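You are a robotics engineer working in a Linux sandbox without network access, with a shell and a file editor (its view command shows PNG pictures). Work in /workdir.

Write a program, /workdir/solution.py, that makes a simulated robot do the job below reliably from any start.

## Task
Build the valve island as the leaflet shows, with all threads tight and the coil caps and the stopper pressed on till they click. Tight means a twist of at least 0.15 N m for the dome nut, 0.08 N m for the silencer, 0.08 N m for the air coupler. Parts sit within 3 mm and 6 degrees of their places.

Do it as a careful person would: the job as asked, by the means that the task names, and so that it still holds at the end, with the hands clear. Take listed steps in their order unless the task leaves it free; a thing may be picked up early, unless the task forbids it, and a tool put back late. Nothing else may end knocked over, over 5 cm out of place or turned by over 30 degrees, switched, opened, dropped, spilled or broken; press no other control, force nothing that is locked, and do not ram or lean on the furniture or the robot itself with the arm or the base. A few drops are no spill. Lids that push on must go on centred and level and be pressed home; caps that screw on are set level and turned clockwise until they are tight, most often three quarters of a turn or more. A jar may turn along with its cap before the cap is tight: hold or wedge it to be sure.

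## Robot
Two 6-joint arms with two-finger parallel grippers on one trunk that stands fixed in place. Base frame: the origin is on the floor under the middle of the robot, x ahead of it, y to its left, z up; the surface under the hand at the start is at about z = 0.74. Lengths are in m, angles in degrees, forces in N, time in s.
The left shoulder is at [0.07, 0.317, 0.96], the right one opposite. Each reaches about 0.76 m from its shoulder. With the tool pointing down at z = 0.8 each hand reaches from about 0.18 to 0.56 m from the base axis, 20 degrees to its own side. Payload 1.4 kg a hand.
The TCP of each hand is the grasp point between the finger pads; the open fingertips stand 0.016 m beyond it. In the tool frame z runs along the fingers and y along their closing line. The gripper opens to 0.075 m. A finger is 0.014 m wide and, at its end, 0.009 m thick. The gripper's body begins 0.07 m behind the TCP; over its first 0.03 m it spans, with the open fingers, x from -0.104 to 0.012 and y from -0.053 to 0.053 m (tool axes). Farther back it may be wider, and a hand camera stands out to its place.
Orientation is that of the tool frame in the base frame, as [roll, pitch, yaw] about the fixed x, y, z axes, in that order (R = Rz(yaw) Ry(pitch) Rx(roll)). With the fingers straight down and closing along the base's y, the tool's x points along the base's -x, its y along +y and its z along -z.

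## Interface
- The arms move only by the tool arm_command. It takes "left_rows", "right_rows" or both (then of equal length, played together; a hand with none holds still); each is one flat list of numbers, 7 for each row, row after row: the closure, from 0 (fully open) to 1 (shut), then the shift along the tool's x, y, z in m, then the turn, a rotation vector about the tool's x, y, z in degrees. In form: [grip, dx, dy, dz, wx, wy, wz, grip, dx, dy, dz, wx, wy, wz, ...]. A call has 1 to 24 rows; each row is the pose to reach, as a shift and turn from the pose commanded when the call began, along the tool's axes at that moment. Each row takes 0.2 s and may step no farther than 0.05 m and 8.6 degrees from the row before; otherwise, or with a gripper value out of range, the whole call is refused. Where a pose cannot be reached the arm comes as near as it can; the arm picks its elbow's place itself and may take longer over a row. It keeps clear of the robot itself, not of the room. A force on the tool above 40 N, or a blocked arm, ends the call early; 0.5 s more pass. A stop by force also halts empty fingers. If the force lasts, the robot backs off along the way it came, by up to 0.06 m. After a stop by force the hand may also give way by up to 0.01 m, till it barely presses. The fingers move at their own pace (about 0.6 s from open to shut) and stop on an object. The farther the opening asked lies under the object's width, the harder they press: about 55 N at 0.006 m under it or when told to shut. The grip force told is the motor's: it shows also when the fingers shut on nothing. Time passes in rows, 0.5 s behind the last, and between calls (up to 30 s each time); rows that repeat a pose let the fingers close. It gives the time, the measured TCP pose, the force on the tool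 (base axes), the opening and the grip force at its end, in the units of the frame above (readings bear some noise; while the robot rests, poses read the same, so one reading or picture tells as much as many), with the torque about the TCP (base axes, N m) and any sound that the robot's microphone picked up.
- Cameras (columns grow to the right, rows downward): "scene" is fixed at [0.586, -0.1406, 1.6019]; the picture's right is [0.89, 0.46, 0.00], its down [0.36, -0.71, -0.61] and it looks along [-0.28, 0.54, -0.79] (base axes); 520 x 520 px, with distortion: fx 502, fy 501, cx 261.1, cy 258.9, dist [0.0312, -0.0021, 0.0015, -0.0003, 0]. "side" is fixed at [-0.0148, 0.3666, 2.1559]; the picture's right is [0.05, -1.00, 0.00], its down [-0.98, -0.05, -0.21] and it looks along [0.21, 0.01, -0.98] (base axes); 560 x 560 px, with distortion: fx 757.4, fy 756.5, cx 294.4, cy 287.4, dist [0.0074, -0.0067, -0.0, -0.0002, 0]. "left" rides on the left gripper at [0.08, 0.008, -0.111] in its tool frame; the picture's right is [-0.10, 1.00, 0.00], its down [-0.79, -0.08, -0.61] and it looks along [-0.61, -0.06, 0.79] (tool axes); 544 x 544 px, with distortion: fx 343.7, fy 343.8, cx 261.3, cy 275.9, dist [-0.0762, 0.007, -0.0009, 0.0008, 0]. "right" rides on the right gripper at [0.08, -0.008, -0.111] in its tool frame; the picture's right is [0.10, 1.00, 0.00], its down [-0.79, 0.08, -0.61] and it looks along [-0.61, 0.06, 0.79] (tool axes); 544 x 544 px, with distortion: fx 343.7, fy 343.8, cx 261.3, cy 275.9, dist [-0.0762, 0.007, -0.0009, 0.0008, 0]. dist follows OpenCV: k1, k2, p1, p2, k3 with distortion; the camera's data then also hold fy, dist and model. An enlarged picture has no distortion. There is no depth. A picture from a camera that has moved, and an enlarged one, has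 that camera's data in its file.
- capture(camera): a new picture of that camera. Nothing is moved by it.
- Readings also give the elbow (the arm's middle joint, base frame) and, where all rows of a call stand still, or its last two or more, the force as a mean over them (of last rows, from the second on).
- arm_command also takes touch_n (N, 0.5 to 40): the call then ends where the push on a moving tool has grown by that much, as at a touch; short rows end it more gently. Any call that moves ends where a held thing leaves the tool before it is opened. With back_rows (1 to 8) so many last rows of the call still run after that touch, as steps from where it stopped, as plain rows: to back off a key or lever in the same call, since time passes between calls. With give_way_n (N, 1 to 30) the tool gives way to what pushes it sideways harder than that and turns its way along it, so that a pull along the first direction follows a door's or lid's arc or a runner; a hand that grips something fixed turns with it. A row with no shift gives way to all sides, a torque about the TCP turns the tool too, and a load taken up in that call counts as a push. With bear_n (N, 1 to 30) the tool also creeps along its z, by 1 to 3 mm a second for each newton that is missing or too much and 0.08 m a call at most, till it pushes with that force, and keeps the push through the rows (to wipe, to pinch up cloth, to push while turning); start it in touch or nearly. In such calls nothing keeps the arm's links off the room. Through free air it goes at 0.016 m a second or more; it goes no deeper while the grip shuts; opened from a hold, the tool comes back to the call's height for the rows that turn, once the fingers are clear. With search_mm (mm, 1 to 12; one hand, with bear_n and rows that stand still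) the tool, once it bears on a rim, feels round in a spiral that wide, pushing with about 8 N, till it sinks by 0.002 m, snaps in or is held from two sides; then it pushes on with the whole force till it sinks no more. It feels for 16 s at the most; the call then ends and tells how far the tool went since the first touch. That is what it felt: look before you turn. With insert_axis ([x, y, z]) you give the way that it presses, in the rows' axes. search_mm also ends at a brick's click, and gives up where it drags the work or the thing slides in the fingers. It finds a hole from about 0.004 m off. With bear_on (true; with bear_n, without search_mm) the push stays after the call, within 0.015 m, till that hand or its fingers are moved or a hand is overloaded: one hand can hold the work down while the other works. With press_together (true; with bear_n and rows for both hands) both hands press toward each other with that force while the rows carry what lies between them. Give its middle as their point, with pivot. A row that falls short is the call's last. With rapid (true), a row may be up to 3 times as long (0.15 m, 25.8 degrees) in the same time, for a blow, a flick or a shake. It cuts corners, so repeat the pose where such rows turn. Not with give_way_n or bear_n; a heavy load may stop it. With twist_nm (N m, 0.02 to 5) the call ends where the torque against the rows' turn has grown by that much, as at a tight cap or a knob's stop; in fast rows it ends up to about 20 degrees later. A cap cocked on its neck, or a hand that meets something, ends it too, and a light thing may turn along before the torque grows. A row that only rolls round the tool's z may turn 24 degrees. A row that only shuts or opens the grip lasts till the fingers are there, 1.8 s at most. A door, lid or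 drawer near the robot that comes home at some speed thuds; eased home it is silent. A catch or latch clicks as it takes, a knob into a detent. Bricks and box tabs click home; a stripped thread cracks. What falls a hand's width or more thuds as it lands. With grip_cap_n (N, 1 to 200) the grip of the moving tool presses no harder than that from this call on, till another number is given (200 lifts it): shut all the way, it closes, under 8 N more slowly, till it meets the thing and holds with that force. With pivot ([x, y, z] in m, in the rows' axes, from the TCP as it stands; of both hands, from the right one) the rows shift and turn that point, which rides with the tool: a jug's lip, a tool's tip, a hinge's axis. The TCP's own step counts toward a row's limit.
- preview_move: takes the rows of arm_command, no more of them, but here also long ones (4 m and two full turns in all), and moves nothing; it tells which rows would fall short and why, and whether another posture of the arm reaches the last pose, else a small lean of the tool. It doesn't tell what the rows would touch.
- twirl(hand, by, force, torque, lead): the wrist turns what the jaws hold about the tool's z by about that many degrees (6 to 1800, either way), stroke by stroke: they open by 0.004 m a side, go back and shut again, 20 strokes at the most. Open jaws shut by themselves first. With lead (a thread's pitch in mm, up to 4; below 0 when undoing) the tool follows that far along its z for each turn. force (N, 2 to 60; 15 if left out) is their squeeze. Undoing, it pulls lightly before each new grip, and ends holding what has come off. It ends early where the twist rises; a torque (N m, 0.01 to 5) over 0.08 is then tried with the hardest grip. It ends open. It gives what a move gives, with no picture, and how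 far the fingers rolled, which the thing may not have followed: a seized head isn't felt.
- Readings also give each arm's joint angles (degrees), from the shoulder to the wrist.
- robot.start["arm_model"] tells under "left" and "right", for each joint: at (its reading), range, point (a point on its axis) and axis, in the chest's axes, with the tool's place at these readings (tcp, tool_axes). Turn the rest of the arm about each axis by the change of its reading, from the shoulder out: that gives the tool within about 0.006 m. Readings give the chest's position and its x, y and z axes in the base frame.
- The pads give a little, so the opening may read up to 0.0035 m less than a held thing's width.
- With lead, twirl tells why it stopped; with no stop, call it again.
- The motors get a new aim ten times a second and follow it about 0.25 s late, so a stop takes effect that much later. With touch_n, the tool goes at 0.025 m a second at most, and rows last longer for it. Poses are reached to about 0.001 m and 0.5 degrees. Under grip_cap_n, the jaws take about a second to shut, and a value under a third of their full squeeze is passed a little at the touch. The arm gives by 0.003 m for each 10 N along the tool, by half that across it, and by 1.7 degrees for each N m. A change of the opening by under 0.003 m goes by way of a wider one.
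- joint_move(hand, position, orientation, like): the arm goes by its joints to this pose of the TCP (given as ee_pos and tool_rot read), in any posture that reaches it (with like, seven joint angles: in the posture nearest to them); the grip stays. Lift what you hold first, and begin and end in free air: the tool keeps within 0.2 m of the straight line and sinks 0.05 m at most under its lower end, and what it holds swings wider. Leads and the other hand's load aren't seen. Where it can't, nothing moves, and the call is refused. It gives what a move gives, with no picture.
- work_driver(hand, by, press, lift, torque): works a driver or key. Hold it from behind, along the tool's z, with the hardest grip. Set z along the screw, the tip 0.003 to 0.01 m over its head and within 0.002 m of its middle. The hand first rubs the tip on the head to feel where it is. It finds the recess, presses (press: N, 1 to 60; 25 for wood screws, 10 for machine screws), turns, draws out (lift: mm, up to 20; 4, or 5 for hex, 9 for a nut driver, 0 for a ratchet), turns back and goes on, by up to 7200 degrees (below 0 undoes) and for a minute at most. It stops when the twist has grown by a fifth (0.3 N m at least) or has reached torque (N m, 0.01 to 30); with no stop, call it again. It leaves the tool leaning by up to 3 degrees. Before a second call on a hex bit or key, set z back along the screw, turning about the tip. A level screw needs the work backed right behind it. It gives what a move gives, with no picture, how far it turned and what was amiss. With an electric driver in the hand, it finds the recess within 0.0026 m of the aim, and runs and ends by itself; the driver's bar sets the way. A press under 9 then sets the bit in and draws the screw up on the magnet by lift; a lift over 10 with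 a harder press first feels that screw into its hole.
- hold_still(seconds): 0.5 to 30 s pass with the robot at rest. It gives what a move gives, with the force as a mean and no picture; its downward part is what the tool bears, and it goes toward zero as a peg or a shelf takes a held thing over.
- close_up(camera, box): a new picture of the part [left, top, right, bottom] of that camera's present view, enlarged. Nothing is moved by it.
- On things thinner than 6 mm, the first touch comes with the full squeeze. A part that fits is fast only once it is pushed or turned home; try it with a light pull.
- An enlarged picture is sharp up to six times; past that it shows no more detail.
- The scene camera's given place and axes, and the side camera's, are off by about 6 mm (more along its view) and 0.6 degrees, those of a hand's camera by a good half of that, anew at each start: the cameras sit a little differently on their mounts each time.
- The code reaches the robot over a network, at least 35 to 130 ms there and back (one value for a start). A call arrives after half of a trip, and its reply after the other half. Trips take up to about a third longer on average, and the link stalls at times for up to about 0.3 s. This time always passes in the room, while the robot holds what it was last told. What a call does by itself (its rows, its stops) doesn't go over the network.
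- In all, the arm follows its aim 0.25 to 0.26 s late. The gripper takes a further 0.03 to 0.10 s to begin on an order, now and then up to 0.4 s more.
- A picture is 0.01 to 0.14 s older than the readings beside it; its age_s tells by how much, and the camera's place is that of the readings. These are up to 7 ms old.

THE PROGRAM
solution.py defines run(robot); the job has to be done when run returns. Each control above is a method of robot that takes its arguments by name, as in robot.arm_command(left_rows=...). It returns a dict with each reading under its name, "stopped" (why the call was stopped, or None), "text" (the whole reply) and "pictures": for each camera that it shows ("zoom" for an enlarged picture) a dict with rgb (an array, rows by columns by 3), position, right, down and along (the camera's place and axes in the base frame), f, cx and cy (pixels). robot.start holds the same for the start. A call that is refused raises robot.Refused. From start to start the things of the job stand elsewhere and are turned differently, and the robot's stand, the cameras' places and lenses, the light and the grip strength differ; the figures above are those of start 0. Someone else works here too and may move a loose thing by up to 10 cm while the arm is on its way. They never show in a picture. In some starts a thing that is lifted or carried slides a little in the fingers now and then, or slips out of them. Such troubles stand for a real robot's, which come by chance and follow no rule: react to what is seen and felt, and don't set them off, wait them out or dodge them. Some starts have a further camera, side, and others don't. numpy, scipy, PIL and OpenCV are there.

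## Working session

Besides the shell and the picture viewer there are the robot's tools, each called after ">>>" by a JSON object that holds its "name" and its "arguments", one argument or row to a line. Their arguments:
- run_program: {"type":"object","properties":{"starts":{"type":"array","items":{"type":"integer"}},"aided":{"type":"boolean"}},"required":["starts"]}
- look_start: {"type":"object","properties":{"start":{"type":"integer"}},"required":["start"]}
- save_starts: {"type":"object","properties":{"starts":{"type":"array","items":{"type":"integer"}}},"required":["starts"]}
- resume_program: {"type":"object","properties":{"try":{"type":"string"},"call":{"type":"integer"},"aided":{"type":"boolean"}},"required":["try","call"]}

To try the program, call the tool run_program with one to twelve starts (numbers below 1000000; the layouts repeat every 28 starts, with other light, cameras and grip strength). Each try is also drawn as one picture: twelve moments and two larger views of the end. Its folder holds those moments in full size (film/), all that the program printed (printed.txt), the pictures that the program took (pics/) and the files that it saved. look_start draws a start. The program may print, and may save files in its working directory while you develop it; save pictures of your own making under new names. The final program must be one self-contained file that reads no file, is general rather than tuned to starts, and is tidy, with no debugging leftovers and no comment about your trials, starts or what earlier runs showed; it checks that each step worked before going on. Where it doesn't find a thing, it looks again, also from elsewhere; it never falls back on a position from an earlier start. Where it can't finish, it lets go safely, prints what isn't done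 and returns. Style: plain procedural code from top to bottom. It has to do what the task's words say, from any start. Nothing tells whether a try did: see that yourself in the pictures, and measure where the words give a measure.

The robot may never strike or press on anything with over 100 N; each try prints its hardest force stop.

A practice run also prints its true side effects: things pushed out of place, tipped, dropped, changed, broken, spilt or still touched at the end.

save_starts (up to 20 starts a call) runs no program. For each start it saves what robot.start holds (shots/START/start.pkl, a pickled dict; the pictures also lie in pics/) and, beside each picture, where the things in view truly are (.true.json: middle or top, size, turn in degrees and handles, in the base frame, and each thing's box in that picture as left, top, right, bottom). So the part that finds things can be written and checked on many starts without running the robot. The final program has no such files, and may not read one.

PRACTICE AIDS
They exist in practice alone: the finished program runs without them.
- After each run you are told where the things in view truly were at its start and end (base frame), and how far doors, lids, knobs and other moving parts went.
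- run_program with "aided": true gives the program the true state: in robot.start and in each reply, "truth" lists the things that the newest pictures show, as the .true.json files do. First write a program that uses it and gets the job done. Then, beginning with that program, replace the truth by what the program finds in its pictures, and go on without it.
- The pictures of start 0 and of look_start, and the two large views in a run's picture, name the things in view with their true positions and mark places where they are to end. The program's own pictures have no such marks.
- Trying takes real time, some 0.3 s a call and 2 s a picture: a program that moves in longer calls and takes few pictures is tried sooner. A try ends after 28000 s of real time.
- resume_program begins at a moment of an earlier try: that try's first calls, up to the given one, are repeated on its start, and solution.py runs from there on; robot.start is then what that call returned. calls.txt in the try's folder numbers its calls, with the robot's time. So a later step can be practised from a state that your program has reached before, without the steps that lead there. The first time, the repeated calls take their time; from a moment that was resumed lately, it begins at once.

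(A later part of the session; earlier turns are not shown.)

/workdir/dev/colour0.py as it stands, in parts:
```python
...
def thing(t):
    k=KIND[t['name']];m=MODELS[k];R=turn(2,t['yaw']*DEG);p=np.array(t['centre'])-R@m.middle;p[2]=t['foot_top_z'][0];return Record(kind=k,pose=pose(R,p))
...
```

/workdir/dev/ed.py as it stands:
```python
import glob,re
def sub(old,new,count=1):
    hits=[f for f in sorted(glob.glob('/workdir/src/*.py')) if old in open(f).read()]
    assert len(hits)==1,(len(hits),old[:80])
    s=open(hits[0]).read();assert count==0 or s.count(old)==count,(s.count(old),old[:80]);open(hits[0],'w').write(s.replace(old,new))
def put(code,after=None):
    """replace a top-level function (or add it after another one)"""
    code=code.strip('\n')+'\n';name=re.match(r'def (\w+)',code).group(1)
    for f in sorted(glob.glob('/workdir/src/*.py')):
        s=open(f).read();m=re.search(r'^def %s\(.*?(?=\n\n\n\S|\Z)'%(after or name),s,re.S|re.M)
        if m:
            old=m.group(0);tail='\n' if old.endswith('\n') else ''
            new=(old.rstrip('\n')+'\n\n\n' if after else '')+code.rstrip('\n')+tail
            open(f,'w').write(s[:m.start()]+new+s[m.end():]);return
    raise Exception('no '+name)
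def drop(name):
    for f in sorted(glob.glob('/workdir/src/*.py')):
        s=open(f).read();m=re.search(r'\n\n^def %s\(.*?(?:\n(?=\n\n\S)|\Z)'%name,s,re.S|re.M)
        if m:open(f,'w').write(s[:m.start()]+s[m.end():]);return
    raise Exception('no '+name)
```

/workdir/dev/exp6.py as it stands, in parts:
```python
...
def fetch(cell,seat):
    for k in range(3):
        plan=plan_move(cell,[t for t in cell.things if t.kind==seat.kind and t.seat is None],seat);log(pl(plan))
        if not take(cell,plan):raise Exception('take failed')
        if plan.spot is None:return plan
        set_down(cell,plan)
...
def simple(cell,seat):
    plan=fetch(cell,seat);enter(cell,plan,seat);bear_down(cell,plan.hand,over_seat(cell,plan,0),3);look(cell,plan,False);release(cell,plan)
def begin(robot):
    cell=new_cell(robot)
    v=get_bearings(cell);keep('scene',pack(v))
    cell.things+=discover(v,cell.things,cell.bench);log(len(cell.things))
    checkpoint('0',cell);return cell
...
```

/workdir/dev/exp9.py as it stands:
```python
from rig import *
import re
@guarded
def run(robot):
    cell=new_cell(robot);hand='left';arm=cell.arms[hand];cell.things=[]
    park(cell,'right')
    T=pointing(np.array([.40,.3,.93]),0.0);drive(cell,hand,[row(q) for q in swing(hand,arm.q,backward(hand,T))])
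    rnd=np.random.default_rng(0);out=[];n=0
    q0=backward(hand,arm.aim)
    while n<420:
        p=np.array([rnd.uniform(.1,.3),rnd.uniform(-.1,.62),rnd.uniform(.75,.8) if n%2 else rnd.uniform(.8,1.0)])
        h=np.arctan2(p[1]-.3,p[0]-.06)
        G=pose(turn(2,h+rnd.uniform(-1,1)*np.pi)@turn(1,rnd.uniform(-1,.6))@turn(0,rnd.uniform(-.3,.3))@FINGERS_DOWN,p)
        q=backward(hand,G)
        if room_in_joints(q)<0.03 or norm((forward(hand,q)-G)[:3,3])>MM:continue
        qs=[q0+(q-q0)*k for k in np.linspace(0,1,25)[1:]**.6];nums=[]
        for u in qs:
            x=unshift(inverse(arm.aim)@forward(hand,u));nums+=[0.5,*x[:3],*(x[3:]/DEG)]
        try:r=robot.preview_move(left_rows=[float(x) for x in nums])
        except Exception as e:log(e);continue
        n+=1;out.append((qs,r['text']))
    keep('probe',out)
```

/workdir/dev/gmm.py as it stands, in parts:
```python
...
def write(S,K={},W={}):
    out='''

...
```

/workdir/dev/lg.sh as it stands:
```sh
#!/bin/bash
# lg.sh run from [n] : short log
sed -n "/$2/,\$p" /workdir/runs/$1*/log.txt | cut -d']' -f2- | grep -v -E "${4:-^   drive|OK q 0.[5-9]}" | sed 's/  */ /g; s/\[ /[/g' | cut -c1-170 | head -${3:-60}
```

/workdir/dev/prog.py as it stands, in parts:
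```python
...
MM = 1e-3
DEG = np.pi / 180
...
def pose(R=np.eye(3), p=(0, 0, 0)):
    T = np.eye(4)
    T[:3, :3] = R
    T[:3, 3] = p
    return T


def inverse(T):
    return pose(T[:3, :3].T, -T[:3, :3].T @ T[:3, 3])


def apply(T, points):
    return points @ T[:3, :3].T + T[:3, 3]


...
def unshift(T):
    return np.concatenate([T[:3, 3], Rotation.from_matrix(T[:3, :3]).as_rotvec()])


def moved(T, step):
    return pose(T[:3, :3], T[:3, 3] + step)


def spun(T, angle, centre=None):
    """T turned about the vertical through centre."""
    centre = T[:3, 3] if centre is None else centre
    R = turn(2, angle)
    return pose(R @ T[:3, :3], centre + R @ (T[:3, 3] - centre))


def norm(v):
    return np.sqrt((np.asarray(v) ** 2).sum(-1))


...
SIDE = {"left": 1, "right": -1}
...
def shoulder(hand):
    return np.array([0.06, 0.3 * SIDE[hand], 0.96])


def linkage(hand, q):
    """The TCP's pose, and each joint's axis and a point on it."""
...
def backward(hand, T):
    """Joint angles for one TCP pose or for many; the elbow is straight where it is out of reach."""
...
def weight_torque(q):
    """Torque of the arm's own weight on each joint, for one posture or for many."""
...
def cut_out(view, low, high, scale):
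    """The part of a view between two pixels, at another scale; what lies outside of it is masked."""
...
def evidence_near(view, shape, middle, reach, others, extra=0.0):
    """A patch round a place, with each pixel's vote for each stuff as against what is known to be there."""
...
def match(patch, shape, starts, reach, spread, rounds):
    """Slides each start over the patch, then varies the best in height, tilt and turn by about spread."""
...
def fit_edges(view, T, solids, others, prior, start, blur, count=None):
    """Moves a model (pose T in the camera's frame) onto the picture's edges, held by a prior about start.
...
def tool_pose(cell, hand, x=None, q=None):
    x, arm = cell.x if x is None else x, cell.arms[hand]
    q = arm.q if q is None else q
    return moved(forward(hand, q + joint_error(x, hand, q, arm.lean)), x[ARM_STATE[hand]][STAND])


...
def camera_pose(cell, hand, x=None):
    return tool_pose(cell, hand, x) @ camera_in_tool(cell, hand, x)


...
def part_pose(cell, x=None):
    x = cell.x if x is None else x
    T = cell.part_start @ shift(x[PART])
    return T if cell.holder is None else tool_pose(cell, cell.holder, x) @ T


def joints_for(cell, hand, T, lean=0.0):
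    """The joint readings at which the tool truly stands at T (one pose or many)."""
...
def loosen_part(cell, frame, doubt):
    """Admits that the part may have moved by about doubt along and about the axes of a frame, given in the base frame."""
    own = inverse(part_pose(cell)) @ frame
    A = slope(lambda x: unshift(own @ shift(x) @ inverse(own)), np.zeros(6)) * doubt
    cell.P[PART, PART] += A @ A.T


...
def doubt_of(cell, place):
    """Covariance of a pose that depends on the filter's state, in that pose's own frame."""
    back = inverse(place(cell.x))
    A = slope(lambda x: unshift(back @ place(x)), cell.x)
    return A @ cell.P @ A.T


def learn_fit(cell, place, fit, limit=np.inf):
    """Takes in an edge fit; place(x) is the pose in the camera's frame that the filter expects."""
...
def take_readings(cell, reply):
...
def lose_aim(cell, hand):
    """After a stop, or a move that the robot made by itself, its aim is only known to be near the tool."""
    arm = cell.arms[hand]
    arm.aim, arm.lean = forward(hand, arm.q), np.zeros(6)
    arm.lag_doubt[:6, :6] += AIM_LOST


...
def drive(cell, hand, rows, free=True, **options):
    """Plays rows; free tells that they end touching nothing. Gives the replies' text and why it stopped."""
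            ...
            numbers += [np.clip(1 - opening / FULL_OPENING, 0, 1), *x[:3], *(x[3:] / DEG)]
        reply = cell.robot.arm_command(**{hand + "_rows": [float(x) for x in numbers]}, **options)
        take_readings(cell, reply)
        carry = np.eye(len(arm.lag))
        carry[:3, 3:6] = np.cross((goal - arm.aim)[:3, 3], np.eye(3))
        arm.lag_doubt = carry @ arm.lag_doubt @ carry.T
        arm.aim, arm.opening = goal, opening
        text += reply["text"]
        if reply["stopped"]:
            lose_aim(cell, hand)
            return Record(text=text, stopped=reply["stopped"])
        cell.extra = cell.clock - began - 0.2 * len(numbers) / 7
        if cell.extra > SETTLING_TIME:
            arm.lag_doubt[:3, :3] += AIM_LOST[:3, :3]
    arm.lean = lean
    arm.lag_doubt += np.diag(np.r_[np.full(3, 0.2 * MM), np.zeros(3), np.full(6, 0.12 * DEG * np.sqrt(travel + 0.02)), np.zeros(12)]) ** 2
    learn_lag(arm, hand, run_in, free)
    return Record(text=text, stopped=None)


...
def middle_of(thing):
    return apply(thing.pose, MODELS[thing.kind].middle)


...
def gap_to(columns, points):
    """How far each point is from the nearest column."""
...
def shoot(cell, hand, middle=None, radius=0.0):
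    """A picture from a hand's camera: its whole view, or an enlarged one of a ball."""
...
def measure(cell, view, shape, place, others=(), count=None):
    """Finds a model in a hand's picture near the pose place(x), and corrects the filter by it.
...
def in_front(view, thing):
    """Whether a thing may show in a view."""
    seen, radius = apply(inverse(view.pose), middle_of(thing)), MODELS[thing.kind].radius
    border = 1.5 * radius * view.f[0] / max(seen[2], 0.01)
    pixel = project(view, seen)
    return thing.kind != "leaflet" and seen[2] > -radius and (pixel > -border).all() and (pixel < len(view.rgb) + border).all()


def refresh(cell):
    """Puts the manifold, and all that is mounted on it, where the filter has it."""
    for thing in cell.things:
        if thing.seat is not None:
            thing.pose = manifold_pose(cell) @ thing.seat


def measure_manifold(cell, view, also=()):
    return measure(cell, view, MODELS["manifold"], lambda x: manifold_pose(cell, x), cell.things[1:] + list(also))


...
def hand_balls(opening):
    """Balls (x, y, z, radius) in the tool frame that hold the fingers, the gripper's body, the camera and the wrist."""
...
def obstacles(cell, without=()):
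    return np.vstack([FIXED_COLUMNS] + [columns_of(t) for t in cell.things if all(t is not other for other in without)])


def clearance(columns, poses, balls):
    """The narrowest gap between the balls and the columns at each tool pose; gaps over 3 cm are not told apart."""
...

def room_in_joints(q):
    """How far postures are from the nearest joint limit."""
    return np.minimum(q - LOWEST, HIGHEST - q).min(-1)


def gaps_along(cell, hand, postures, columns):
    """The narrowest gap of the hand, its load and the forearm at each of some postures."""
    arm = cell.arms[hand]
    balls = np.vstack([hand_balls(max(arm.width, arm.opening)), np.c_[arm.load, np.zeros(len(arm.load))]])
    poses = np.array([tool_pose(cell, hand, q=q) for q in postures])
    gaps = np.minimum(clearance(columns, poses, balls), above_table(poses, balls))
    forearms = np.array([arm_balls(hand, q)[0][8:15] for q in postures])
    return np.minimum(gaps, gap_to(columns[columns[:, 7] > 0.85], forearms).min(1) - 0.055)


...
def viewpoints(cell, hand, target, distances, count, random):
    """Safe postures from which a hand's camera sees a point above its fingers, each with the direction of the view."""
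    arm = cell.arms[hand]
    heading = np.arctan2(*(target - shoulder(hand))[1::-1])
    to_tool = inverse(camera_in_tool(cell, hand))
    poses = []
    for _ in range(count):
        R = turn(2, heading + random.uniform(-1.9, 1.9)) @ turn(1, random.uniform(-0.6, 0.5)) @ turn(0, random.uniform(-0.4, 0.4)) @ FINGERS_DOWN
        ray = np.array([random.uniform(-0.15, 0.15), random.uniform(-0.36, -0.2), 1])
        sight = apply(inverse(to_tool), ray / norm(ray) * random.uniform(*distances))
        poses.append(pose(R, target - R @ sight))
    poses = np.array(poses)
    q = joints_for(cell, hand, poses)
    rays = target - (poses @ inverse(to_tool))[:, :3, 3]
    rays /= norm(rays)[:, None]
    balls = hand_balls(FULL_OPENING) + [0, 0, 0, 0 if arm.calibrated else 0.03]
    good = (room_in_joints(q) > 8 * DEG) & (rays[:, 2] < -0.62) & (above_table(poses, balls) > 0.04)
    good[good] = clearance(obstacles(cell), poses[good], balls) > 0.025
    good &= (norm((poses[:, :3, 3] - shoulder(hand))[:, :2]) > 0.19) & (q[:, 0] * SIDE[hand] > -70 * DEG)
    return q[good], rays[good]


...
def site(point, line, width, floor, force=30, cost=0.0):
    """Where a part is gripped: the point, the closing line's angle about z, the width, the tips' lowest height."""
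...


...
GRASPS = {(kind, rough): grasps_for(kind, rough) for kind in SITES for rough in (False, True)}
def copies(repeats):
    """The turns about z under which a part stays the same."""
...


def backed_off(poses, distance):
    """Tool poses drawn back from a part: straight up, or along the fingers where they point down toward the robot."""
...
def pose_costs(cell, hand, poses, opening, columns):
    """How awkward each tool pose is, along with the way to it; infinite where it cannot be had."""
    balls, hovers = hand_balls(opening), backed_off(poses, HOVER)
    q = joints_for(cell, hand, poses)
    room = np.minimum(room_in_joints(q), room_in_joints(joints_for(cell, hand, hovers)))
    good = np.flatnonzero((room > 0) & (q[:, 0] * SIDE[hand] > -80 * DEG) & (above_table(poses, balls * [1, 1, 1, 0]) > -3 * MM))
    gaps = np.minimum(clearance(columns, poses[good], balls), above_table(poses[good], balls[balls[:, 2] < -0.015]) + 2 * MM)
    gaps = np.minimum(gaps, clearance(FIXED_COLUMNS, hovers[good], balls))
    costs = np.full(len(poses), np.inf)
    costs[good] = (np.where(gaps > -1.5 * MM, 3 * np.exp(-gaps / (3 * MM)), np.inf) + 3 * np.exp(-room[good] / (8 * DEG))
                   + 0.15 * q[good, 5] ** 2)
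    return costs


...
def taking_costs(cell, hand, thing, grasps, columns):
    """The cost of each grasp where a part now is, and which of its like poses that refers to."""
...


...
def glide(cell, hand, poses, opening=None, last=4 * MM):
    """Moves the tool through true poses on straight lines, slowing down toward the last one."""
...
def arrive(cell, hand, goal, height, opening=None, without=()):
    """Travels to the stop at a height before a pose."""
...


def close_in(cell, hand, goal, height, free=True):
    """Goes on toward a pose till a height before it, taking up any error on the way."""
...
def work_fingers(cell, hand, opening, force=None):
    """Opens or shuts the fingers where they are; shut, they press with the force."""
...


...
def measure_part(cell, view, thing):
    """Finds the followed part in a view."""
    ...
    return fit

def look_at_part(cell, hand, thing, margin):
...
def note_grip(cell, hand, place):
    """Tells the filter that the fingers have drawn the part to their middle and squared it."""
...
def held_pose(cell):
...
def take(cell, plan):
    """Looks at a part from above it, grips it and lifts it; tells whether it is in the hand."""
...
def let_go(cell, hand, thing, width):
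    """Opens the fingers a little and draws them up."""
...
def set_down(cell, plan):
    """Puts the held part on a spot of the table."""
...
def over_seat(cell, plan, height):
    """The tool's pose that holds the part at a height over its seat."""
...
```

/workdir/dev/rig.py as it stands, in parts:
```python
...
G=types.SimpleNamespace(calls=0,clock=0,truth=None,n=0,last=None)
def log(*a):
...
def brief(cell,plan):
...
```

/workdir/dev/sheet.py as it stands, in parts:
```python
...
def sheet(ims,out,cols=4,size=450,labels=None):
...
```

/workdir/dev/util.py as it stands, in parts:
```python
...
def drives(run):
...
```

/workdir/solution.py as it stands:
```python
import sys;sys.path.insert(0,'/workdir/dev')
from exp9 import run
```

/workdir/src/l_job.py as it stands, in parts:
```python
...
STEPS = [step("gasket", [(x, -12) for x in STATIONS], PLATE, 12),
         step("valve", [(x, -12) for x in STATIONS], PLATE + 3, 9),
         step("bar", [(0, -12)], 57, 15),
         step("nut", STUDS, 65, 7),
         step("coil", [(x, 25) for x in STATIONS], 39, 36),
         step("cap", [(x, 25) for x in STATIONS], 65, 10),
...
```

```bash
cd /workdir; cat > dev/t.py <<'E'
from ed import *
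# falling short
sub('''        if reply["stopped"]:
            lose_aim(cell, hand)
            return Record(text=text, stopped=reply["stopped"])
''','''        if reply["stopped"] or "out of reach" in reply["text"]:
            lose_aim(cell, hand)
            return Record(text=text, stopped=reply["stopped"] or "out of reach")
''')
put('''def clear_of_itself(hand, postures):
    """Whether the hand keeps the distance from the platform, the shoulder and the upper arm that the robot insists on."""
    balls = hand_balls(0.04)
    balls = balls[balls[:, 0] < 0.06]
    clear = np.ones(len(postures), bool)
    for k, q in enumerate(postures):
        T, _, (base, lift, elbow, *_) = linkage(hand, q)
        if min(T[0, 3], T[0, 3] - 0.2 * T[0, 2]) < 0.33:
            points, own = apply(T, balls[:, :3]), np.vstack([np.linspace(base - 0.1 * UP, base, 4), np.linspace(lift, elbow, 8)])
            gaps = np.minimum(gap_to(FIXED_COLUMNS, points) - 0.01, (norm(points[:, None] - own) - np.repeat([0.082, 0.07], [4, 8])).min(1))
            clear[k] = (gaps > balls[:, 3]).all()
    return clear''','room_in_joints')
sub('''    return np.minimum(gaps, gap_to(columns[columns[:, 7] > 0.85], forearms).min(1) - 0.055)''',
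'''    gaps = np.minimum(gaps, gap_to(columns[columns[:, 7] > 0.85], forearms).min(1) - 0.055)
    return np.where(clear_of_itself(hand, postures), gaps, np.minimum(gaps, 0))''')
sub('''    good &= (norm((poses[:, :3, 3] - shoulder(hand))[:, :2]) > 0.19) & (q[:, 0] * SIDE[hand] > -70 * DEG)
''','''    good &= (q[:, 1] > -15 * DEG) & (q[:, 0] * SIDE[hand] > -70 * DEG)
    good[good] = clear_of_itself(hand, q[good])
''')
sub('''    gaps = np.minimum(gaps, clearance(FIXED_COLUMNS, hovers[good], balls))
''','''    near = (gaps > -1.5 * MM) & (poses[good, 0, 3] < 0.36)
    gaps[near] -= ~(clear_of_itself(hand, q[good[near]]) & clear_of_itself(hand, above[good[near]]))
''')
sub('''    balls, hovers = hand_balls(opening), backed_off(poses, HOVER)
    q = joints_for(cell, hand, poses)
    room = np.minimum(room_in_joints(q), room_in_joints(joints_for(cell, hand, hovers)))
''','''    balls = hand_balls(opening)
    q, above = joints_for(cell, hand, poses), joints_for(cell, hand, backed_off(poses, HOVER))
    room = np.minimum(room_in_joints(q), room_in_joints(above))
''')
put('''def measure(cell, view, shape, place, others=(), least=0.4, count=None):
    """Finds a model in a hand's picture near the pose place(x), and corrects the filter by it.

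    Gives the edge fit, or None where its quality is under least. With count, only so many solids are sought.
    """
    def seen(x):
        return inverse(camera_pose(cell, view.hand, x)) @ place(x)

    view.pose = camera_pose(cell, view.hand)
    to_camera = inverse(view.pose)
    T, expected, doubt = place(cell.x), seen(cell.x), doubt_of(cell, seen)
    per_metre = view.f[0] / norm(apply(expected, shape.middle))
    shifts = np.sqrt(np.diag(doubt)[:3].max())
    turns = np.sqrt(np.diag(T[:3, :3] @ doubt[3:, 3:] @ T[:3, :3].T))
    error = shifts + 0.5 * turns.max() * min(shape.radius, 0.05)
    starts = [T]
    if count and error > 1.5 * MM:
        starts = [moved(T, view.pose[:3, :2] @ step * 1.3 * shifts) for step in itertools.product(range(-2, 3), repeat=2)]
    elif error > max(2.5 * MM, 0.04 * shape.radius):
        patch = evidence_near(view, shape, apply(T, shape.middle), 3 * error, others)
        step = max(3 * MM / shape.radius, 2 * DEG)
        n = int(2.5 * turns[2] / step) if shape.symmetry != ROUND else 0
        starts = [spun(T, k * step, apply(T, shape.middle)) for k in range(-n, n + 1)]
        starts = [match(patch, shape, starts, 3 * error, [min(shifts, 0.01), *np.minimum(turns, [0.15, 0.15, step])], 40)[1]]
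        error = min(error, 0.6 * MM + 0.015 * shape.radius)
    bodies = [(to_camera @ t.pose, MODELS[t.kind].solids) for t in others if in_front(view, t)]
    fits, scale = [], 6 / (error * per_metre)
    for start in starts:
        start = to_camera @ start
        if scale < 0.8 and not count:
            small = cut_out(view, np.zeros(2), np.array(view.hidden.shape, float), scale)
            start = getattr(fit_edges(small, start, shape.solids, bodies, np.linalg.inv(doubt), expected, 6), "pose", start)
        fits.append(fit_edges(view, start, shape.solids, bodies, np.linalg.inv(doubt), expected, np.clip(error * per_metre, 2, 7), count))
    fit = max(filter(None, fits), key=lambda fit: fit.quality, default=None)
    if fit is None or fit.quality < least or learn_fit(cell, seen, fit, 45) > 45:
        return None
    view.pose = camera_pose(cell, view.hand)
    refresh(cell)
    return fit''')
sub("cell.things[1:] + list(also))","cell.things[1:] + list(also), 0.5)")
open('/workdir/src/l_mounting.py','w').write('''

# ---------------------------------------------------------------- screwing

STROKE_STEP = 10 * DEG


def free_turn(cell, hand, thing, start, opening):
    """How far a hand can turn a part clockwise from a tool pose."""
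    poses = np.array([moved(spun(start, -k * STROKE_STEP, thing.pose[:3, 3]), 4 * MM * UP) for k in range(19)])
    blocked = pose_costs(cell, hand, poses, opening, obstacles(cell, [thing])) > 1.8
    return (np.append(blocked, True).argmax() - 1) * STROKE_STEP


def twist(cell, hand, angle, torque, pace=7 * DEG):
    """Turns the held part clockwise about its own axis, bearing lightly on it; tells whether the torque stopped it."""
    start, centre, n = tool_pose(cell, hand), part_pose(cell)[:3, 3], int(angle / pace) + 1
    poses = np.array([spun(start, -angle * k / n, centre) for k in range(n + 1)])
    lean = np.clip(np.diff(joints_for(cell, hand, poses), axis=0) / PRESLIDING, -1, 1)
    postures = list(joints_for(cell, hand, poses[1:], lean))
    rows = [row(q, push=np.r_[-2 * UP, 0, 0, 0]) for q in postures + postures[-1:]]
    return drive(cell, hand, rows, False, twist_nm=torque).stopped
''')
import os;os.rename('/workdir/src/l_job.py','/workdir/src/n_job.py')
E
OMP_NUM_THREADS=1 python dev/t.py
cat > dev/exp8.py <<'E'
from exp6 import *
import exp6
START=int(os.getcwd().split('start')[-1])
def look(cell,plan,whole=True):
    if whole:measure_manifold(cell,shoot(cell,plan.hand))
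    plan.thing.pose=part_pose(cell)
    v=shoot(cell,plan.hand,middle_of(plan.thing),max(.045,MODELS[plan.thing.kind].radius+.012));measure_manifold(cell,v);measure_part(cell,v,plan.thing);log(brief(cell,plan))
exp6.look=look
@guarded
def run(robot):
    cell=begin(robot)
    if START==24:
        for s in STEPS[0]+STEPS[1]+STEPS[2]:simple(cell,s)
    seat={1:STEPS[6][0],7:STEPS[7][0],24:STEPS[3][0]}[START]
    log('GO')
    plan=fetch(cell,seat);hand=plan.hand;arm=cell.arms[hand];thing=plan.thing
    arrive(cell,hand,over_seat(cell,plan,seat.entry),25*MM,without=[thing]);look(cell,plan,True)
    close_in(cell,hand,over_seat(cell,plan,seat.entry),8*MM);look(cell,plan,False)
    close_in(cell,hand,over_seat(cell,plan,seat.entry),-6*MM,False);look(cell,plan,False)
    grasp=[g for g in GRASPS[seat.kind,False] if g.held[2,2]<-.999][0];w=grasp.site.width;total=0
    for k in range(14):
        a=free_turn(cell,hand,thing,tool_pose(cell,hand),w+8*MM)
        r=twist(cell,hand,a,0.15);total+=a;log('turned',a/DEG,total/DEG,r,brief(cell,plan))
        if r:
            for j in range(6):
                twist(cell,hand,2*DEG,5,1*DEG) if j==0 else take_readings(cell,robot.arm_command(**{hand+'_rows':[1.,0,0,0,0,0,2.]*3}))
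                log('  more',arm.q[5]/DEG,brief(cell,plan),[l for l in G.last['text'].split('\n') if 'sound' in l or 'hear' in l])
            lose_aim(cell,hand)
        let_go(cell,hand,thing,w)
        if r:look(cell,plan,False);break
        loosen_part(cell,part_pose(cell),[.4*MM,.4*MM,.5*MM,.01,.01,.05])
        starts=thing.pose@copies(6);j=np.argmax([free_turn(cell,hand,thing,T@grasp.held,w+8*MM) for T in starts])
        cell.x[PART],cell.part_start=0,starts[j];R=np.kron(np.eye(2),copies(6)[j][:3,:3].T);cell.P[PART]=R@cell.P[PART];cell.P[:,PART]=cell.P[:,PART]@R.T
        thing.pose=part_pose(cell)
        arrive(cell,hand,thing.pose@grasp.held,HOVER,w+12*MM);look(cell,plan,False)
        close_in(cell,hand,thing.pose@grasp.held,12*MM);look_at_part(cell,hand,thing,0.01)
        close_in(cell,hand,thing.pose@grasp.held,0)
        work_fingers(cell,hand,0,30);note_grip(cell,hand,grasp.site)
E
echo "import sys;sys.path.insert(0,'/workdir/dev')
from exp8 import run" > solution.py
```

```text
(no output)
```

>>> {"name": "run_program", "arguments": {
  "starts": [24,1,7]
}}

```text
start 24: the program ran to its end; ended at 196 s after 122 calls; force stops 0; side effects: none; picture: runs/020_start24/film.png
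truly, at the start (base frame, m): valve manifold middle [0.361, 0.357, 0.776], turned -89.0 degrees; valve gasket middle [0.38, 0.531, 0.741], turned 81.0 degrees; air valve middle [0.483, 0.692, 0.764], turned 18.0 degrees; solenoid coil middle [0.259, 0.499, 0.753], turned 61.0 degrees; valve gasket middle [0.462, 0.484, 0.741], turned -73.0 degrees; air valve middle [0.493, 0.574, 0.764], turned 39.0 degrees; solenoid coil middle [0.443, 0.092, 0.753], turned 119.0 degrees; valve gasket middle [0.354, 0.742, 0.741], turned -104.0 degrees; air valve middle [0.654, 0.415, 0.764], turned 162.0 degrees; solenoid coil middle [0.41, 0.169, 0.753], turned -164.0 degrees; clamp bar middle [0.329, 0.633, 0.75], turned 7.0 degrees; coil cap middle [0.28, 0.211, 0.747], turned -160.0 degrees; coil cap middle [0.467, 0.012, 0.747], turned 76.0 degrees; coil cap middle [0.289, 0.029, 0.747], turned 169.0 degrees; dome nut middle [0.508, 0.184, 0.746], turned -71.0 degrees; dome nut middle [0.303, 0.167, 0.746], turned 45.0 degrees
truly, at the end (base frame, m): valve manifold middle [0.361, 0.357, 0.776], turned -89.0 degrees; valve gasket middle [0.349, 0.311, 0.765], turned 91.0 degrees; air valve middle [0.484, 0.692, 0.764], turned 18.0 degrees; solenoid coil middle [0.259, 0.499, 0.753], turned 61.0 degrees; valve gasket middle [0.347, 0.402, 0.765], turned 91.0 degrees; air valve middle [0.361, 0.403, 0.791], turned -89.0 degrees; solenoid coil middle [0.443, 0.092, 0.753], turned 119.0 degrees; valve gasket middle [0.348, 0.356, 0.765], turned -90.0 degrees; air valve middle [0.654, 0.415, 0.764], turned 162.0 degrees; solenoid coil middle [0.41, 0.169, 0.753], turned -164.0 degrees; clamp bar middle [0.329, 0.633, 0.75], turned 7.0 degrees; coil cap middle [0.28, 0.211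, 0.747], turned -160.0 degrees; coil cap middle [0.467, 0.012, 0.747], turned 76.0 degrees; coil cap middle [0.289, 0.029, 0.747], turned 169.0 degrees; dome nut middle [0.508, 0.184, 0.746], turned -71.0 degrees; dome nut middle [0.303, 0.167, 0.746], turned 45.0 degrees
, line 66, in run
    try:f(Proxy(robot))
        ~^^^^^^^^^^^^^^
  File "/workdir/dev/exp8.py", line 13, in run
    for s in STEPS[0]+STEPS[1]+STEPS[2]:simple(cell,s)
                                        ~~~~~~^^^^^^^^
  File "/workdir/dev/exp6.py", line 23, in simple
    plan=fetch(cell,seat);enter(cell,plan,seat);bear_down(cell,plan.hand,over_seat(cell,plan,0),3);look(cell,plan,False);release(cell,plan)
  File "/workdir/dev/exp6.py", line 8, in fetch
    if not take(cell,plan):raise Exception('take failed')
                           ^^^^^^^^^^^^^^^^^^^^^^^^^^^^^^
Exception: take failed

start 1: the program ran to its end; ended at 274 s after 178 calls; force stops 0; side effects: none; picture: runs/020_start1/film.png
truly, at the start (base frame, m): valve manifold middle [0.463, -0.036, 0.776], turned -96.0 degrees; valve gasket middle [0.493, 0.27, 0.741], turned -92.0 degrees; air valve middle [0.38, 0.202, 0.764], turned 52.0 degrees; solenoid coil middle [0.397, -0.227, 0.753], turned 6.0 degrees; valve gasket middle [0.452, 0.368, 0.741], turned -45.0 degrees; air valve middle [0.571, 0.083, 0.764], turned 125.0 degrees; solenoid coil middle [0.61, -0.443, 0.753], turned -176.0 degrees; valve gasket middle [0.687, 0.209, 0.741], turned 58.0 degrees; air valve middle [0.567, 0.183, 0.764], turned 44.0 degrees; solenoid coil middle [0.572, -0.156, 0.753], turned -115.0 degrees; clamp bar middle [0.552, -0.296, 0.744], turned 57.0 degrees; coil cap middle [0.444, -0.339, 0.747], turned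 -103.0 degrees; coil cap middle [0.453, -0.262, 0.747], turned 71.0 degrees; coil cap middle [0.547, -0.22, 0.747], turned 31.0 degrees; dome nut middle [0.706, 0.123, 0.746], turned 134.0 degrees; dome nut middle [0.349, -0.059, 0.746], turned 23.0 degrees
truly, at the end (base frame, m): valve manifold middle [0.463, -0.036, 0.776], turned -96.0 degrees; valve gasket middle [0.493, 0.27, 0.741], turned -92.0 degrees; air valve middle [0.38, 0.202, 0.764], turned 52.0 degrees; solenoid coil middle [0.397, -0.227, 0.753], turned 6.0 degrees; valve gasket middle [0.452, 0.368, 0.741], turned -45.0 degrees; air valve middle [0.571, 0.083, 0.764], turned 125.0 degrees; solenoid coil middle [0.61, -0.443, 0.753], turned -176.0 degrees; valve gasket middle [0.687, 0.209, 0.741], turned 58.0 degrees; air valve middle [0.567, 0.183, 0.764], turned 44.0 degrees; solenoid coil middle [0.572, -0.156, 0.753], turned -115.0 degrees; clamp bar middle [0.552, -0.296, 0.744], turned 57.0 degrees; coil cap middle [0.444, -0.339, 0.747], turned -103.0 degrees; coil cap middle [0.453, -0.262, 0.747], turned 71.0 degrees; coil cap middle [0.547, -0.22, 0.747], turned 31.0 degrees; dome nut middle [0.706, 0.123, 0.746], turned 134.0 degrees; dome nut middle [0.349, -0.059, 0.746], turned 23.0 degrees

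start 7: the program ran to its end; ended at 57 s after 34 calls; force stops 0; side effects: none; picture: runs/020_start7/film.png
truly, at the start (base frame, m): valve manifold middle [0.356, 0.414, 0.776], turned -87.0 degrees; valve gasket middle [0.619, 0.52, 0.741], turned -146.0 degrees; air valve middle [0.494, 0.656, 0.764], turned 130.0 degrees; solenoid coil middle [0.269, 0.465, 0.753], turned 76.0 degrees; valve gasket middle [0.535, 0.431, 0.741], turned 5.0 degrees; air valve middle [0.269, 0.559, 0.764], turned 4.0 degrees; solenoid coil middle [0.405, 0.067, 0.753], turned -159.0 degrees; valve gasket middle [0.54, 0.755, 0.741], turned 144.0 degrees; air valve middle [0.529, 0.57, 0.764], turned 135.0 degrees; solenoid coil middle [0.268, 0.308, 0.753], turned -16.0 degrees; clamp bar middle [0.475, 0.41, 0.758], turned -90.0 degrees; coil cap middle [0.268, 0.015, 0.747], turned -43.0 degrees; coil cap middle [0.358, 0.093, 0.747], turned 87.0 degrees; coil cap middle [0.486, 0.291, 0.747], turned -110.0 degrees; dome nut middle [0.275, 0.097, 0.746], turned -51.0 degrees; dome nut middle [0.515, 0.501, 0.746], turned 156.0 degrees
truly, at the end (base frame, m): valve manifold middle [0.356, 0.414, 0.776], turned -87.0 degrees; valve gasket middle [0.619, 0.52, 0.741], turned -146.0 degrees; air valve middle [0.494, 0.656, 0.764], turned 130.0 degrees; solenoid coil middle [0.269, 0.465, 0.753], turned 76.0 degrees; valve gasket middle [0.535, 0.431, 0.741], turned 5.0 degrees; air valve middle [0.269, 0.559, 0.764], turned 4.0 degrees; solenoid coil middle [0.405, 0.067, 0.753], turned -159.0 degrees; valve gasket middle [0.54, 0.755, 0.741], turned 144.0 degrees; air valve middle [0.529, 0.57, 0.764], turned 135.0 degrees; solenoid coil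 middle [0.268, 0.308, 0.753], turned -16.0 degrees; clamp bar middle [0.475, 0.41, 0.758], turned -90.0 degrees; coil cap middle [0.268, 0.015, 0.747], turned -43.0 degrees; coil cap middle [0.358, 0.093, 0.747], turned 87.0 degrees; coil cap middle [0.486, 0.291, 0.747], turned -110.0 degrees; dome nut middle [0.275, 0.097, 0.746], turned -51.0 degrees; dome nut middle [0.515, 0.501, 0.746], turned 156.0 degrees
Traceback (most recent call last):
  File "/workdir/dev/rig.py", line 66, in run
    try:f(Proxy(robot))
        ~^^^^^^^^^^^^^^
  File "/workdir/dev/exp8.py", line 16, in run
    plan=fetch(cell,seat);hand=plan.hand;arm=cell.arms[hand];thing=plan.thing
  File "/workdir/dev/exp6.py", line 8, in fetch
    if not take(cell,plan):raise Exception('take failed')
                           ^^^^^^^^^^^^^^^^^^^^^^^^^^^^^^
Exception: take failed
```

```bash
cd /workdir; for s in 1 7 24; do echo == $s; dev/lg.sh 020_start$s 'GO' 300 | cut -c1-170 | head -34; done
```

```text
== 1
 GO
 plan silencer right cost 2.0 site [0. 0. 11.] tilt 0 
 STOP arm_command stopped in row 16 (right hand): the held thing left the tool; the commanded pose is now the measured one
 measure 22 manifold FAIL q 0.36 sup 150 strain -1.0 moved [0. 0. 0.] [0. 0. 0.]
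 measure 24 silencer FAIL q 0.06 sup 1 strain -1.0 moved [0. 0. 0.] [0. 0. 0.]
 off [10.64 -27.53 47.69] [-2.74 3.13 26.44] F [0.1 0. -1. ] M [0. -0.05 -0.01] w 0.0
 measure 26 silencer FAIL q 0.05 sup 1 strain -1.0 moved [0. 0. 0.] [0. 0. 0.]
 off [-5.23 -0.16 21.07] [0.92 1.36 3.71] F [-2.4 -1.2 -0.1] M [0.03 0.03 -0.01] w 0.0
 measure 28 silencer FAIL q 0.14 sup 4 strain -1.0 moved [0. 0. 0.] [0. 0. 0.]
 off [-2.26 -0.32 3.26] [0.26 0.33 0.3 ] F [0.3 -0.1 5.2] M [0.03 0.05 0.05] w 0.0
 turned 20.0 20.0 None off [-2.63 -1.84 5.07] [0.13 -0.02 -19.46] F [1.1 0.8 2. ] M [0. 0. 0.04] w 0.0
 measure 30 silencer FAIL q 0.06 sup 17 strain -1.0 moved [0. 0. 0.] [0. 0. 0.]
 off [-2.27 -1.52 5.25] [0.2 -0.01 -19.45] F [0.6 -0.6 0.3] M [0.01 0.03 0.04] w 29.0
 measure 31 silencer FAIL q 0.07 sup 13 strain -1.0 moved [0. 0. 0.] [0. 0. 0.]
 turned 59.99999999999999 80.0 None off [-1.38 -7.26 -0.57] [-0.58 -1.48 -79.25] F [1.3 0.3 -0.7] M [-0.01 -0.01 0.01] w 0.0
 measure 33 silencer FAIL q 0.06 sup 10 strain -1.0 moved [0. 0. 0.] [0. 0. 0.]
 off [-1.27 -6.53 -0.37] [-1.03 -0.88 -19.27] F [0. -0.7 0.8] M [0.05 -0.01 0.01] w 29.1
 measure 34 silencer FAIL q 0.07 sup 10 strain -1.0 moved [0. 0. 0.] [0. 0. 0.]
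 turned 59.99999999999999 140.0 None off [-3.93 -9.04 -1.92] [-2.51 -0.46 -79.08] F [1.6 0.9 0.9] M [0.02 -0.02 0.02] w 0.0
 measure 36 silencer FAIL q 0.05 sup 9 strain -1.0 moved [0. 0. 0.] [0. 0. 0.]
 off [-3.82 -8.84 -1.88] [-2.18 0.8 -19.09] F [-0.1 0. -0.1] M [0.01 0. 0.02] w 29.0
 measure 37 silencer FAIL q 0.00 sup 0 strain 0.0 moved [0. 0. 0.] [0. 0. 0.]
 turned 59.99999999999999 199.99999999999997 None off [-2.4 -4.59 -2.45] [-1.06 2.05 -79.58] F [1.3 -0.9 1.7] M [0.02 0.04 0.05] w 0.0
 measure 39 silencer FAIL q 0.06 sup 18 strain -1.0 moved [0. 0. 0.] [0. 0. 0.]
 off [-2.37 -4.45 -2.36] [0.13 2.16 -19.59] F [-0.4 -0.2 0.7] M [0.01 0.01 0.02] w 29.0
 measure 40 silencer FAIL q 0.04 sup 17 strain -1.0 moved [0. 0. 0.] [0. 0. 0.]
 turned 59.99999999999999 259.99999999999994 None off [8.55 -6.18 -2.59] [1.41 -0.36 -79.49] F [1.9 -0.6 2.1] M [0.03 0.02 0.04] w 0.6
 measure 42 silencer FAIL q 0.00 sup 0 strain 0.0 moved [0. 0. 0.] [0. 0. 0.]
 off [8.82 -5.94 -2.57] [1. -0.95 -19.5 ] F [-0.9 -0.5 1. ] M [0.04 0. 0.04] w 28.8
 measure 43 silencer FAIL q 0.00 sup 0 strain 0.0 moved [0. 0. 0.] [0. 0. 0.]
 turned 59.99999999999999 319.99999999999994 None off [2.35 -12.12 -3.14] [-0.14 -1.5 -78.78] F [1.7 -0.2 1.4] M [0.02 0.01 0.05] w 0.0
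 measure 45 silencer FAIL q 0.00 sup 0 strain 0.0 moved [0. 0. 0.] [0. 0. 0.]
 off [1.99 -11.84 -2.92] [-0.76 -1.08 -18.78] F [-0.1 -0.9 1. ] M [-0.02 0.01 0.01] w 29.0
 measure 46 silencer FAIL q 0.00 sup 0 strain 0.0 moved [0. 0. 0.] [0. 0. 0.]
== 7
 GO
 plan coupler left cost 0.7 site [0. 0. 31.] tilt 0 
 measure 10 coupler OK q 0.47 sup 140 strain 0.8 moved [-0.57 0.31 0.06] [-0.1 0.13 4.17]
 STOP arm_command stopped in row 4 (left hand): the held thing left the tool; the commanded pose is now the measured one
 Traceback (most recent call last):
 File "/workdir/dev/rig.py", line 66, in run
 try:f(Proxy(robot))
 ~^^^^^^^^^^^^^^
 File "/workdir/dev/exp8.py", line 16, in run
;thing=plan.thing
 File "/workdir/dev/exp6.py", line 8, in fetch
 if not take(cell,plan):raise Exception('take failed')
 ^^^^^^^^^^^^^^^^^^^^^^^^^^^^^^
Exception: take failed

 end
== 24
```

```bash
cd /workdir; for s in 1 7 24; do echo == $s; grep -B7 -A2 -m1 -E 'STOP|Traceback' runs/020_start$s/log.txt | cut -d']' -f2- | sed 's/  */ /g' | cut -c1-150; done; for s in 1 7; do n=$(grep -n -m1 'left the tool' runs/020_start$s/texts.txt | cut -d: -f1); head -$((n+3)) runs/020_start$s/texts.txt | grep -E "^[0-9]+ |gripper_force|sound|hear|left the" | grep -v 'force: 0\.[0-9]$' | tail -8 | cut -c1-150; done; rm -f pics/s.png; python - <<'E'
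import sys,glob;sys.path.insert(0,'dev')
from sheet import sheet
g=lambda r,*n:[f for k in n for f in glob.glob(f'runs/{r}/m/{k:03d}_*.jpg')]
sheet(g('020_start1',20,21,22)+g('020_start7',11)+sorted(glob.glob('runs/020_start7/film/*'))[-1:]+sorted(glob.glob('runs/020_start24/m/*.jpg'))[-3:],'pics/s.png',4,400)
E
```

```text
== 1
 drive right 12 err [ 2.77 -1.9 0.87] dq [-0.42 -0.25 0.17 -0.47 -0.18 0.16] F [ 0.6 -0.7 0.7] w 29.2 z 60.6 
 measure 19 silencer OK q 0.82 sup 322 strain 4.1 moved [ 2.42 2.8 -1.17] [ 0.19 -0.07 0.86]
 drive right 6 err [ 1.21 -0.98 -1.19] dq [-0.29 0.32 -0.21 -0.06 0.08 -0.11] F [ 0.6 -0.1 0.4] w 29.2 z 35.6 
 measure 20 silencer OK q 0.78 sup 406 strain 3.6 moved [-0.01 -1.1 -0.15] [-0.04 -0.04 0.08]
 drive right 4 err [-3.75 -3.56 -5.9 ] dq [-0.16 0.32 1.31 -1.36 0.02 -0.01] F [ 0.2 0. -0.1] w 29.2 z 18.9 T
 drive right 4 err [-2.56 -2.6 -2.43] dq [-0.1 -0.01 0.75 -0.4 -0.05 0.05] F [ 0.2 -1. -1. ] w 15.9 z 50.4 
 measure 21 silencer OK q 0.75 sup 127 strain 4.0 moved [ 1.09 -0. 0.38] [0.48 0.03 0.08]
 STOP arm_command stopped in row 16 (right hand): the held thing left the tool; the commanded pose is now the measured one
 drive right 21 err [-27.77 -7.95 17.41] dq [ 2.51 -5.22 4.99 1.86 0.73 22.42] F [ 0.1 0. -1. ] w 0.0 z 83.5 
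 measure 22 manifold FAIL q 0.36 sup 150 strain -1.0 moved [0. 0. 0.] [0. 0. 0.]
== 7
 GO
 plan coupler left cost 0.7 site [ 0. 0. 31.] tilt 0 
 drive left 16 err [ 2.79 -0.28 2.11] dq [ 0.03 -0.05 -0.55 0.21 0.05 0.01] F [-0.2 0.2 0.7] w 34.0 z 75.3 
 measure 10 coupler OK q 0.47 sup 140 strain 0.8 moved [-0.57 0.31 0.06] [-0.1 0.13 4.17]
 drive left 7 err [ 0.41 -0.35 0.26] dq [-0.08 -0.06 -0. -0.08 0.07 -0.03] F [0.5 0.1 1.4] w 34.0 z 50.2 
 measure 11 coupler OK q 0.51 sup 137 strain 10.1 moved [-1.76 0.44 -0.26] [-0.06 0.14 -0.92]
 drive left 5 err [ 0.44 -1. 1.02] dq [-0.15 -0.18 -0. -0.02 -0.01 0.03] F [-0.8 -0.6 0.2] w 34.0 z 38.9 
 STOP arm_command stopped in row 4 (left hand): the held thing left the tool; the commanded pose is now the measured one
 drive left 4 err [-1.34 0.22 -3.35] dq [-0.03 0.62 -0.05 0. 0.04 -0.09] F [ 0. -0.1 -0.3] w 0.0 z 70.9 
 Traceback (most recent call last):
== 24
 plan valve left cost 6.4 site [ 0. 3. 21.] tilt 44 relay
 drive left 23 err [ -5.72 0.72 -17.78] dq [ 0.14 2.61 -1.12 0.41 0.93 0.03] F [0.8 0.6 0.5] w 34.5 z 47.7 
 measure 64 valve OK q 0.75 sup 199 strain 6.6 moved [3.04 5.72 1.73] [ 0.58 -0.04 -0.08]
 drive left 4 err [ 2.79 0.31 17.93] dq [ 0.02 -2.33 0.62 0.4 -0.6 -0.06] F [ 4.4 2.3 -0.5] w 34.4 z 58.7 
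 measure 65 valve OK q 0.78 sup 281 strain 1.7 moved [-0.29 0.32 0.22] [0.19 0.01 0.02]
 drive left 7 err [ 2.62 2.64 18.36] dq [ 0.16 -2.25 0.53 0.1 -0.37 -0.33] F [-0.1 -0.3 1. ] w 34.4 z 47.9 
 drive left 4 err [2.78 1.03 1.42] dq [-0.05 0.23 -0.65 -0.15 -0.08 0.05] F [ 1.5 1. -0.2] w 0.1 z 81.6 
 Traceback (most recent call last):
 File "/workdir/dev/rig.py", line 66, in run
 try:f(Proxy(robot))
52 arm_command {'right_rows': 4} 
right_gripper_force: 30.6
53 close_up {'camera': 'right', 'box': [207.30963402790672, 204.08223844492983, 329.2105358567738, 325.9831402737969]} 
54 arm_command {'right_rows': 22} 
right_gripper_force: 28.2
stopped in row 16 (right hand): the held thing left the tool; the commanded pose is now the measured one
55 capture {'camera': 'right'} 
56 close_up {'camera': 'right', 'box': [160.9899485729831, 161.01563242669562, 374.22035354234043, 374.24603739605294]} 
30 arm_command {'left_rows': 7} 
31 close_up {'camera': 'left', 'box': [184.29799933242066, 150.05063258654297, 331.7559954367298, 297.50862869085216]} 
32 arm_command {'left_rows': 5} 
33 arm_command {'left_rows': 1, 'grip_cap_n': 30.0} 
left_gripper_force: 30.1
34 arm_command {'left_rows': 4} 
left_gripper_force: 4.2
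stopped in row 4 (left hand): the held thing left the tool; the commanded pose is now the measured one
```

View /workdir/pics/s.png

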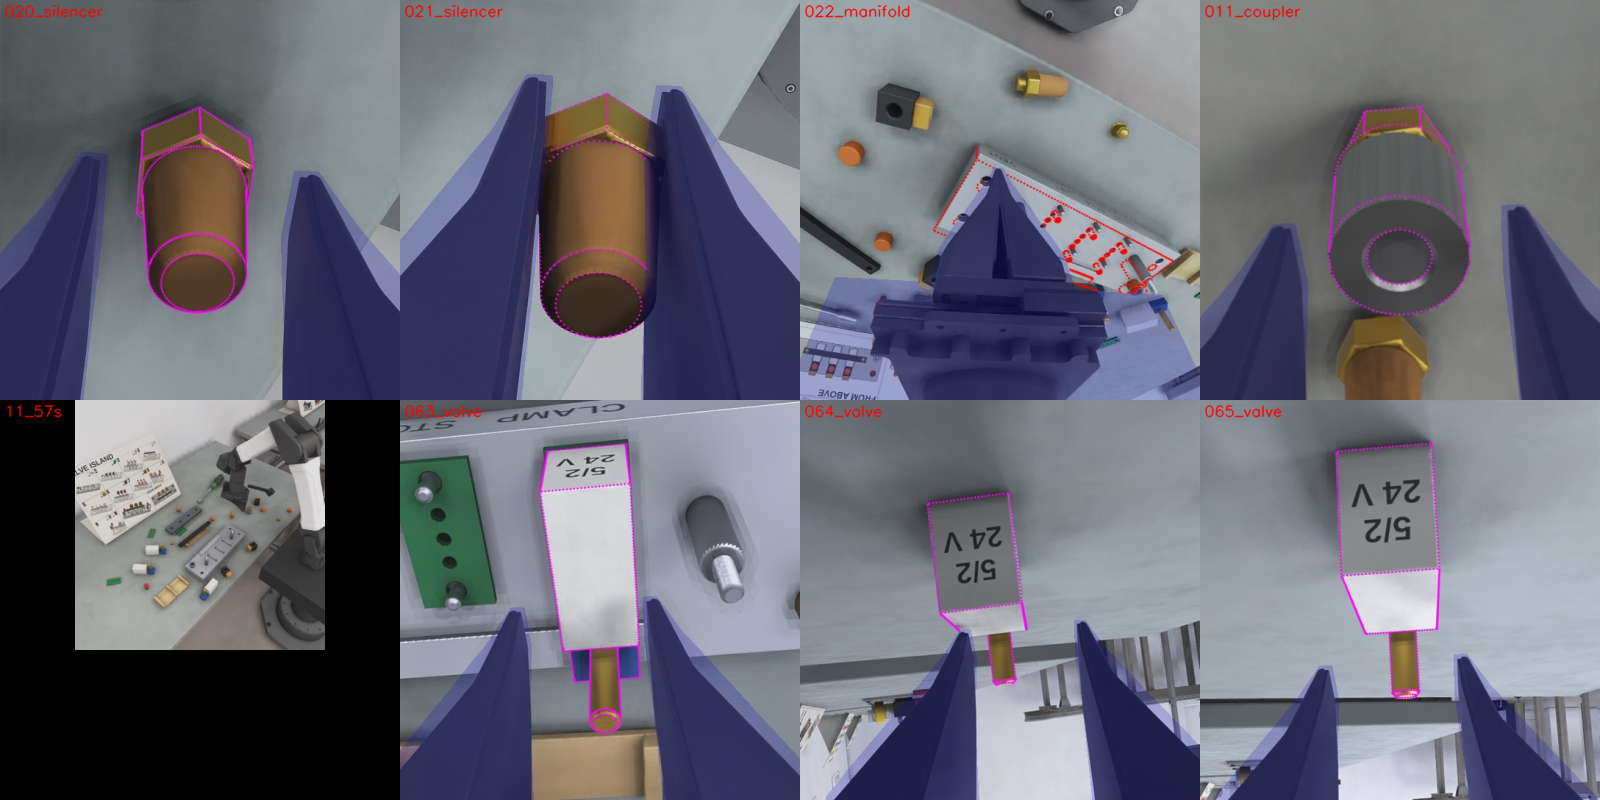

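```bash
cd /workdir; cat > dev/exp9.py <<'E'
from exp6 import *
START=int(os.getcwd().split('start')[-1])
@guarded
def run(robot):
    cell=begin(robot)
    for t in [t for t in cell.things if t.kind in('silencer','coupler','coil','cap','nut')]:
        seat=[s for s in sum(STEPS,[]) if s.kind==t.kind][0]
        g=GRASPS[t.kind,False];best=None
        for h in SIDE:
            c,starts=taking_costs(cell,h,t,g,obstacles(cell,[t]));c=c+[x.cost for x in g];k=c.argmin()
            if best is None or c[k]<best.cost:best=Record(cost=c[k],hand=h,thing=t,grasp=g[k],start=starts[k],seat=None,spot=starts[k])
        if best.cost>4:continue
        hand=best.hand;arm=cell.arms[hand];ok=take(cell,best);log('TAKE',t.kind,ok,arm.width)
        if arm.width<4*MM:continue
        T=tool_pose(cell,hand)
        for j in range(4):
            r=glide(cell,hand,[moved(T,[0,0,.05]),T]);log('  CARRY',j,r.stopped,arm.width/MM,G.last[hand+'_gripper_force'])
            if r.stopped:break
        else:
            h0=held_pose(cell);loosen_part(cell,part_pose(cell),[2*MM]*3+[.1]*3);look_at_part(cell,hand,t,.01);log('  SLID',unshift(inverse(h0)@held_pose(cell))*([1000]*3+[57]*3))
            set_down(cell,best)
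        arm.load=np.zeros((0,3))
E
echo "import sys;sys.path.insert(0,'/workdir/dev')
from exp9 import run" > solution.py; python - <<'E'
import sys;sys.path.insert(0,'dev')
from util import *
for d in drives('020_start24')[-4:-1]:
    print('q0',d.q0/DEG,'lean',d.lean0,'extra %.2f'%d.extra);print('  rows q1',np.array([r[0][1] for r in d.rows[-8:]])/DEG,'q2',np.array([r[0][2] for r in d.rows[-8:]])/DEG);print('  q1',d.q1/DEG,'cmd',backward('left',d.aim1)/DEG,'\n  lag',d.lag1[6:]/DEG,weight_torque(d.q1)[1])
E
```

```text
q0 [ 18.18  23.11 111.39  42.42  -0.23 -16.65] lean [ 0.12 -1.   -1.    1.   -0.67 -0.43] extra 0.69
  rows q1 [63.9  66.88 67.27 67.66 67.68 67.74 67.79 67.79] q2 [37.12 32.47 37.43 42.38 43.63 44.33 44.72 44.72]
  q1 [32.5 70.4 43.6 50.5 49.7 71.5] cmd [32.55 71.37 43.73 49.56 48.48 71.29] 
  lag [ 0.07  0.13  0.32  0.42  0.46 -0.06  0.04 -0.06  0.1   0.19  0.29  0.34  0.39  0.53  0.42  0.1   0.02  0.14] 13.309881928216942
q0 [32.65 69.89 44.42 49.98 49.57 71.21] lean [ 1.    1.    1.   -1.   -1.   -0.63] extra 0.67
  rows q1 [69.8  69.71 69.63 69.63] q2 [44.56 44.68 44.78 44.78]
  q1 [33.8 67.3 45.4 47.3 44.2 69.1] cmd [34.02 67.17 45.17 46.01 43.76 68.64] 
  lag [-0.03  0.21  0.33  0.52  0.21  0.06  0.04 -0.06  0.2   0.2   0.31  0.34  0.38  0.54  0.42  0.1   0.01  0.15] 13.282794605038386
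q0 [34.01 66.88 46.01 46.84 44.09 68.82] lean [ 0.98  0.38 -0.5  -1.   -1.   -1.  ] extra 0.58
  rows q1 [67.45 68.48 69.17 69.57 69.93 70.15 70.15] q2 [46.1  46.08 45.97 45.88 45.79 45.87 45.87]
  q1 [34.5 67.9 46.4 45.1 42.3 68. ] cmd [34.96 69.   47.14 44.17 41.8  67.36] 
  lag [-0.08  0.17  0.28  0.51  0.16  0.1   0.04 -0.06  0.17  0.2   0.3   0.35  0.38  0.53  0.42  0.1   0.01  0.15] 13.308565108473381
```

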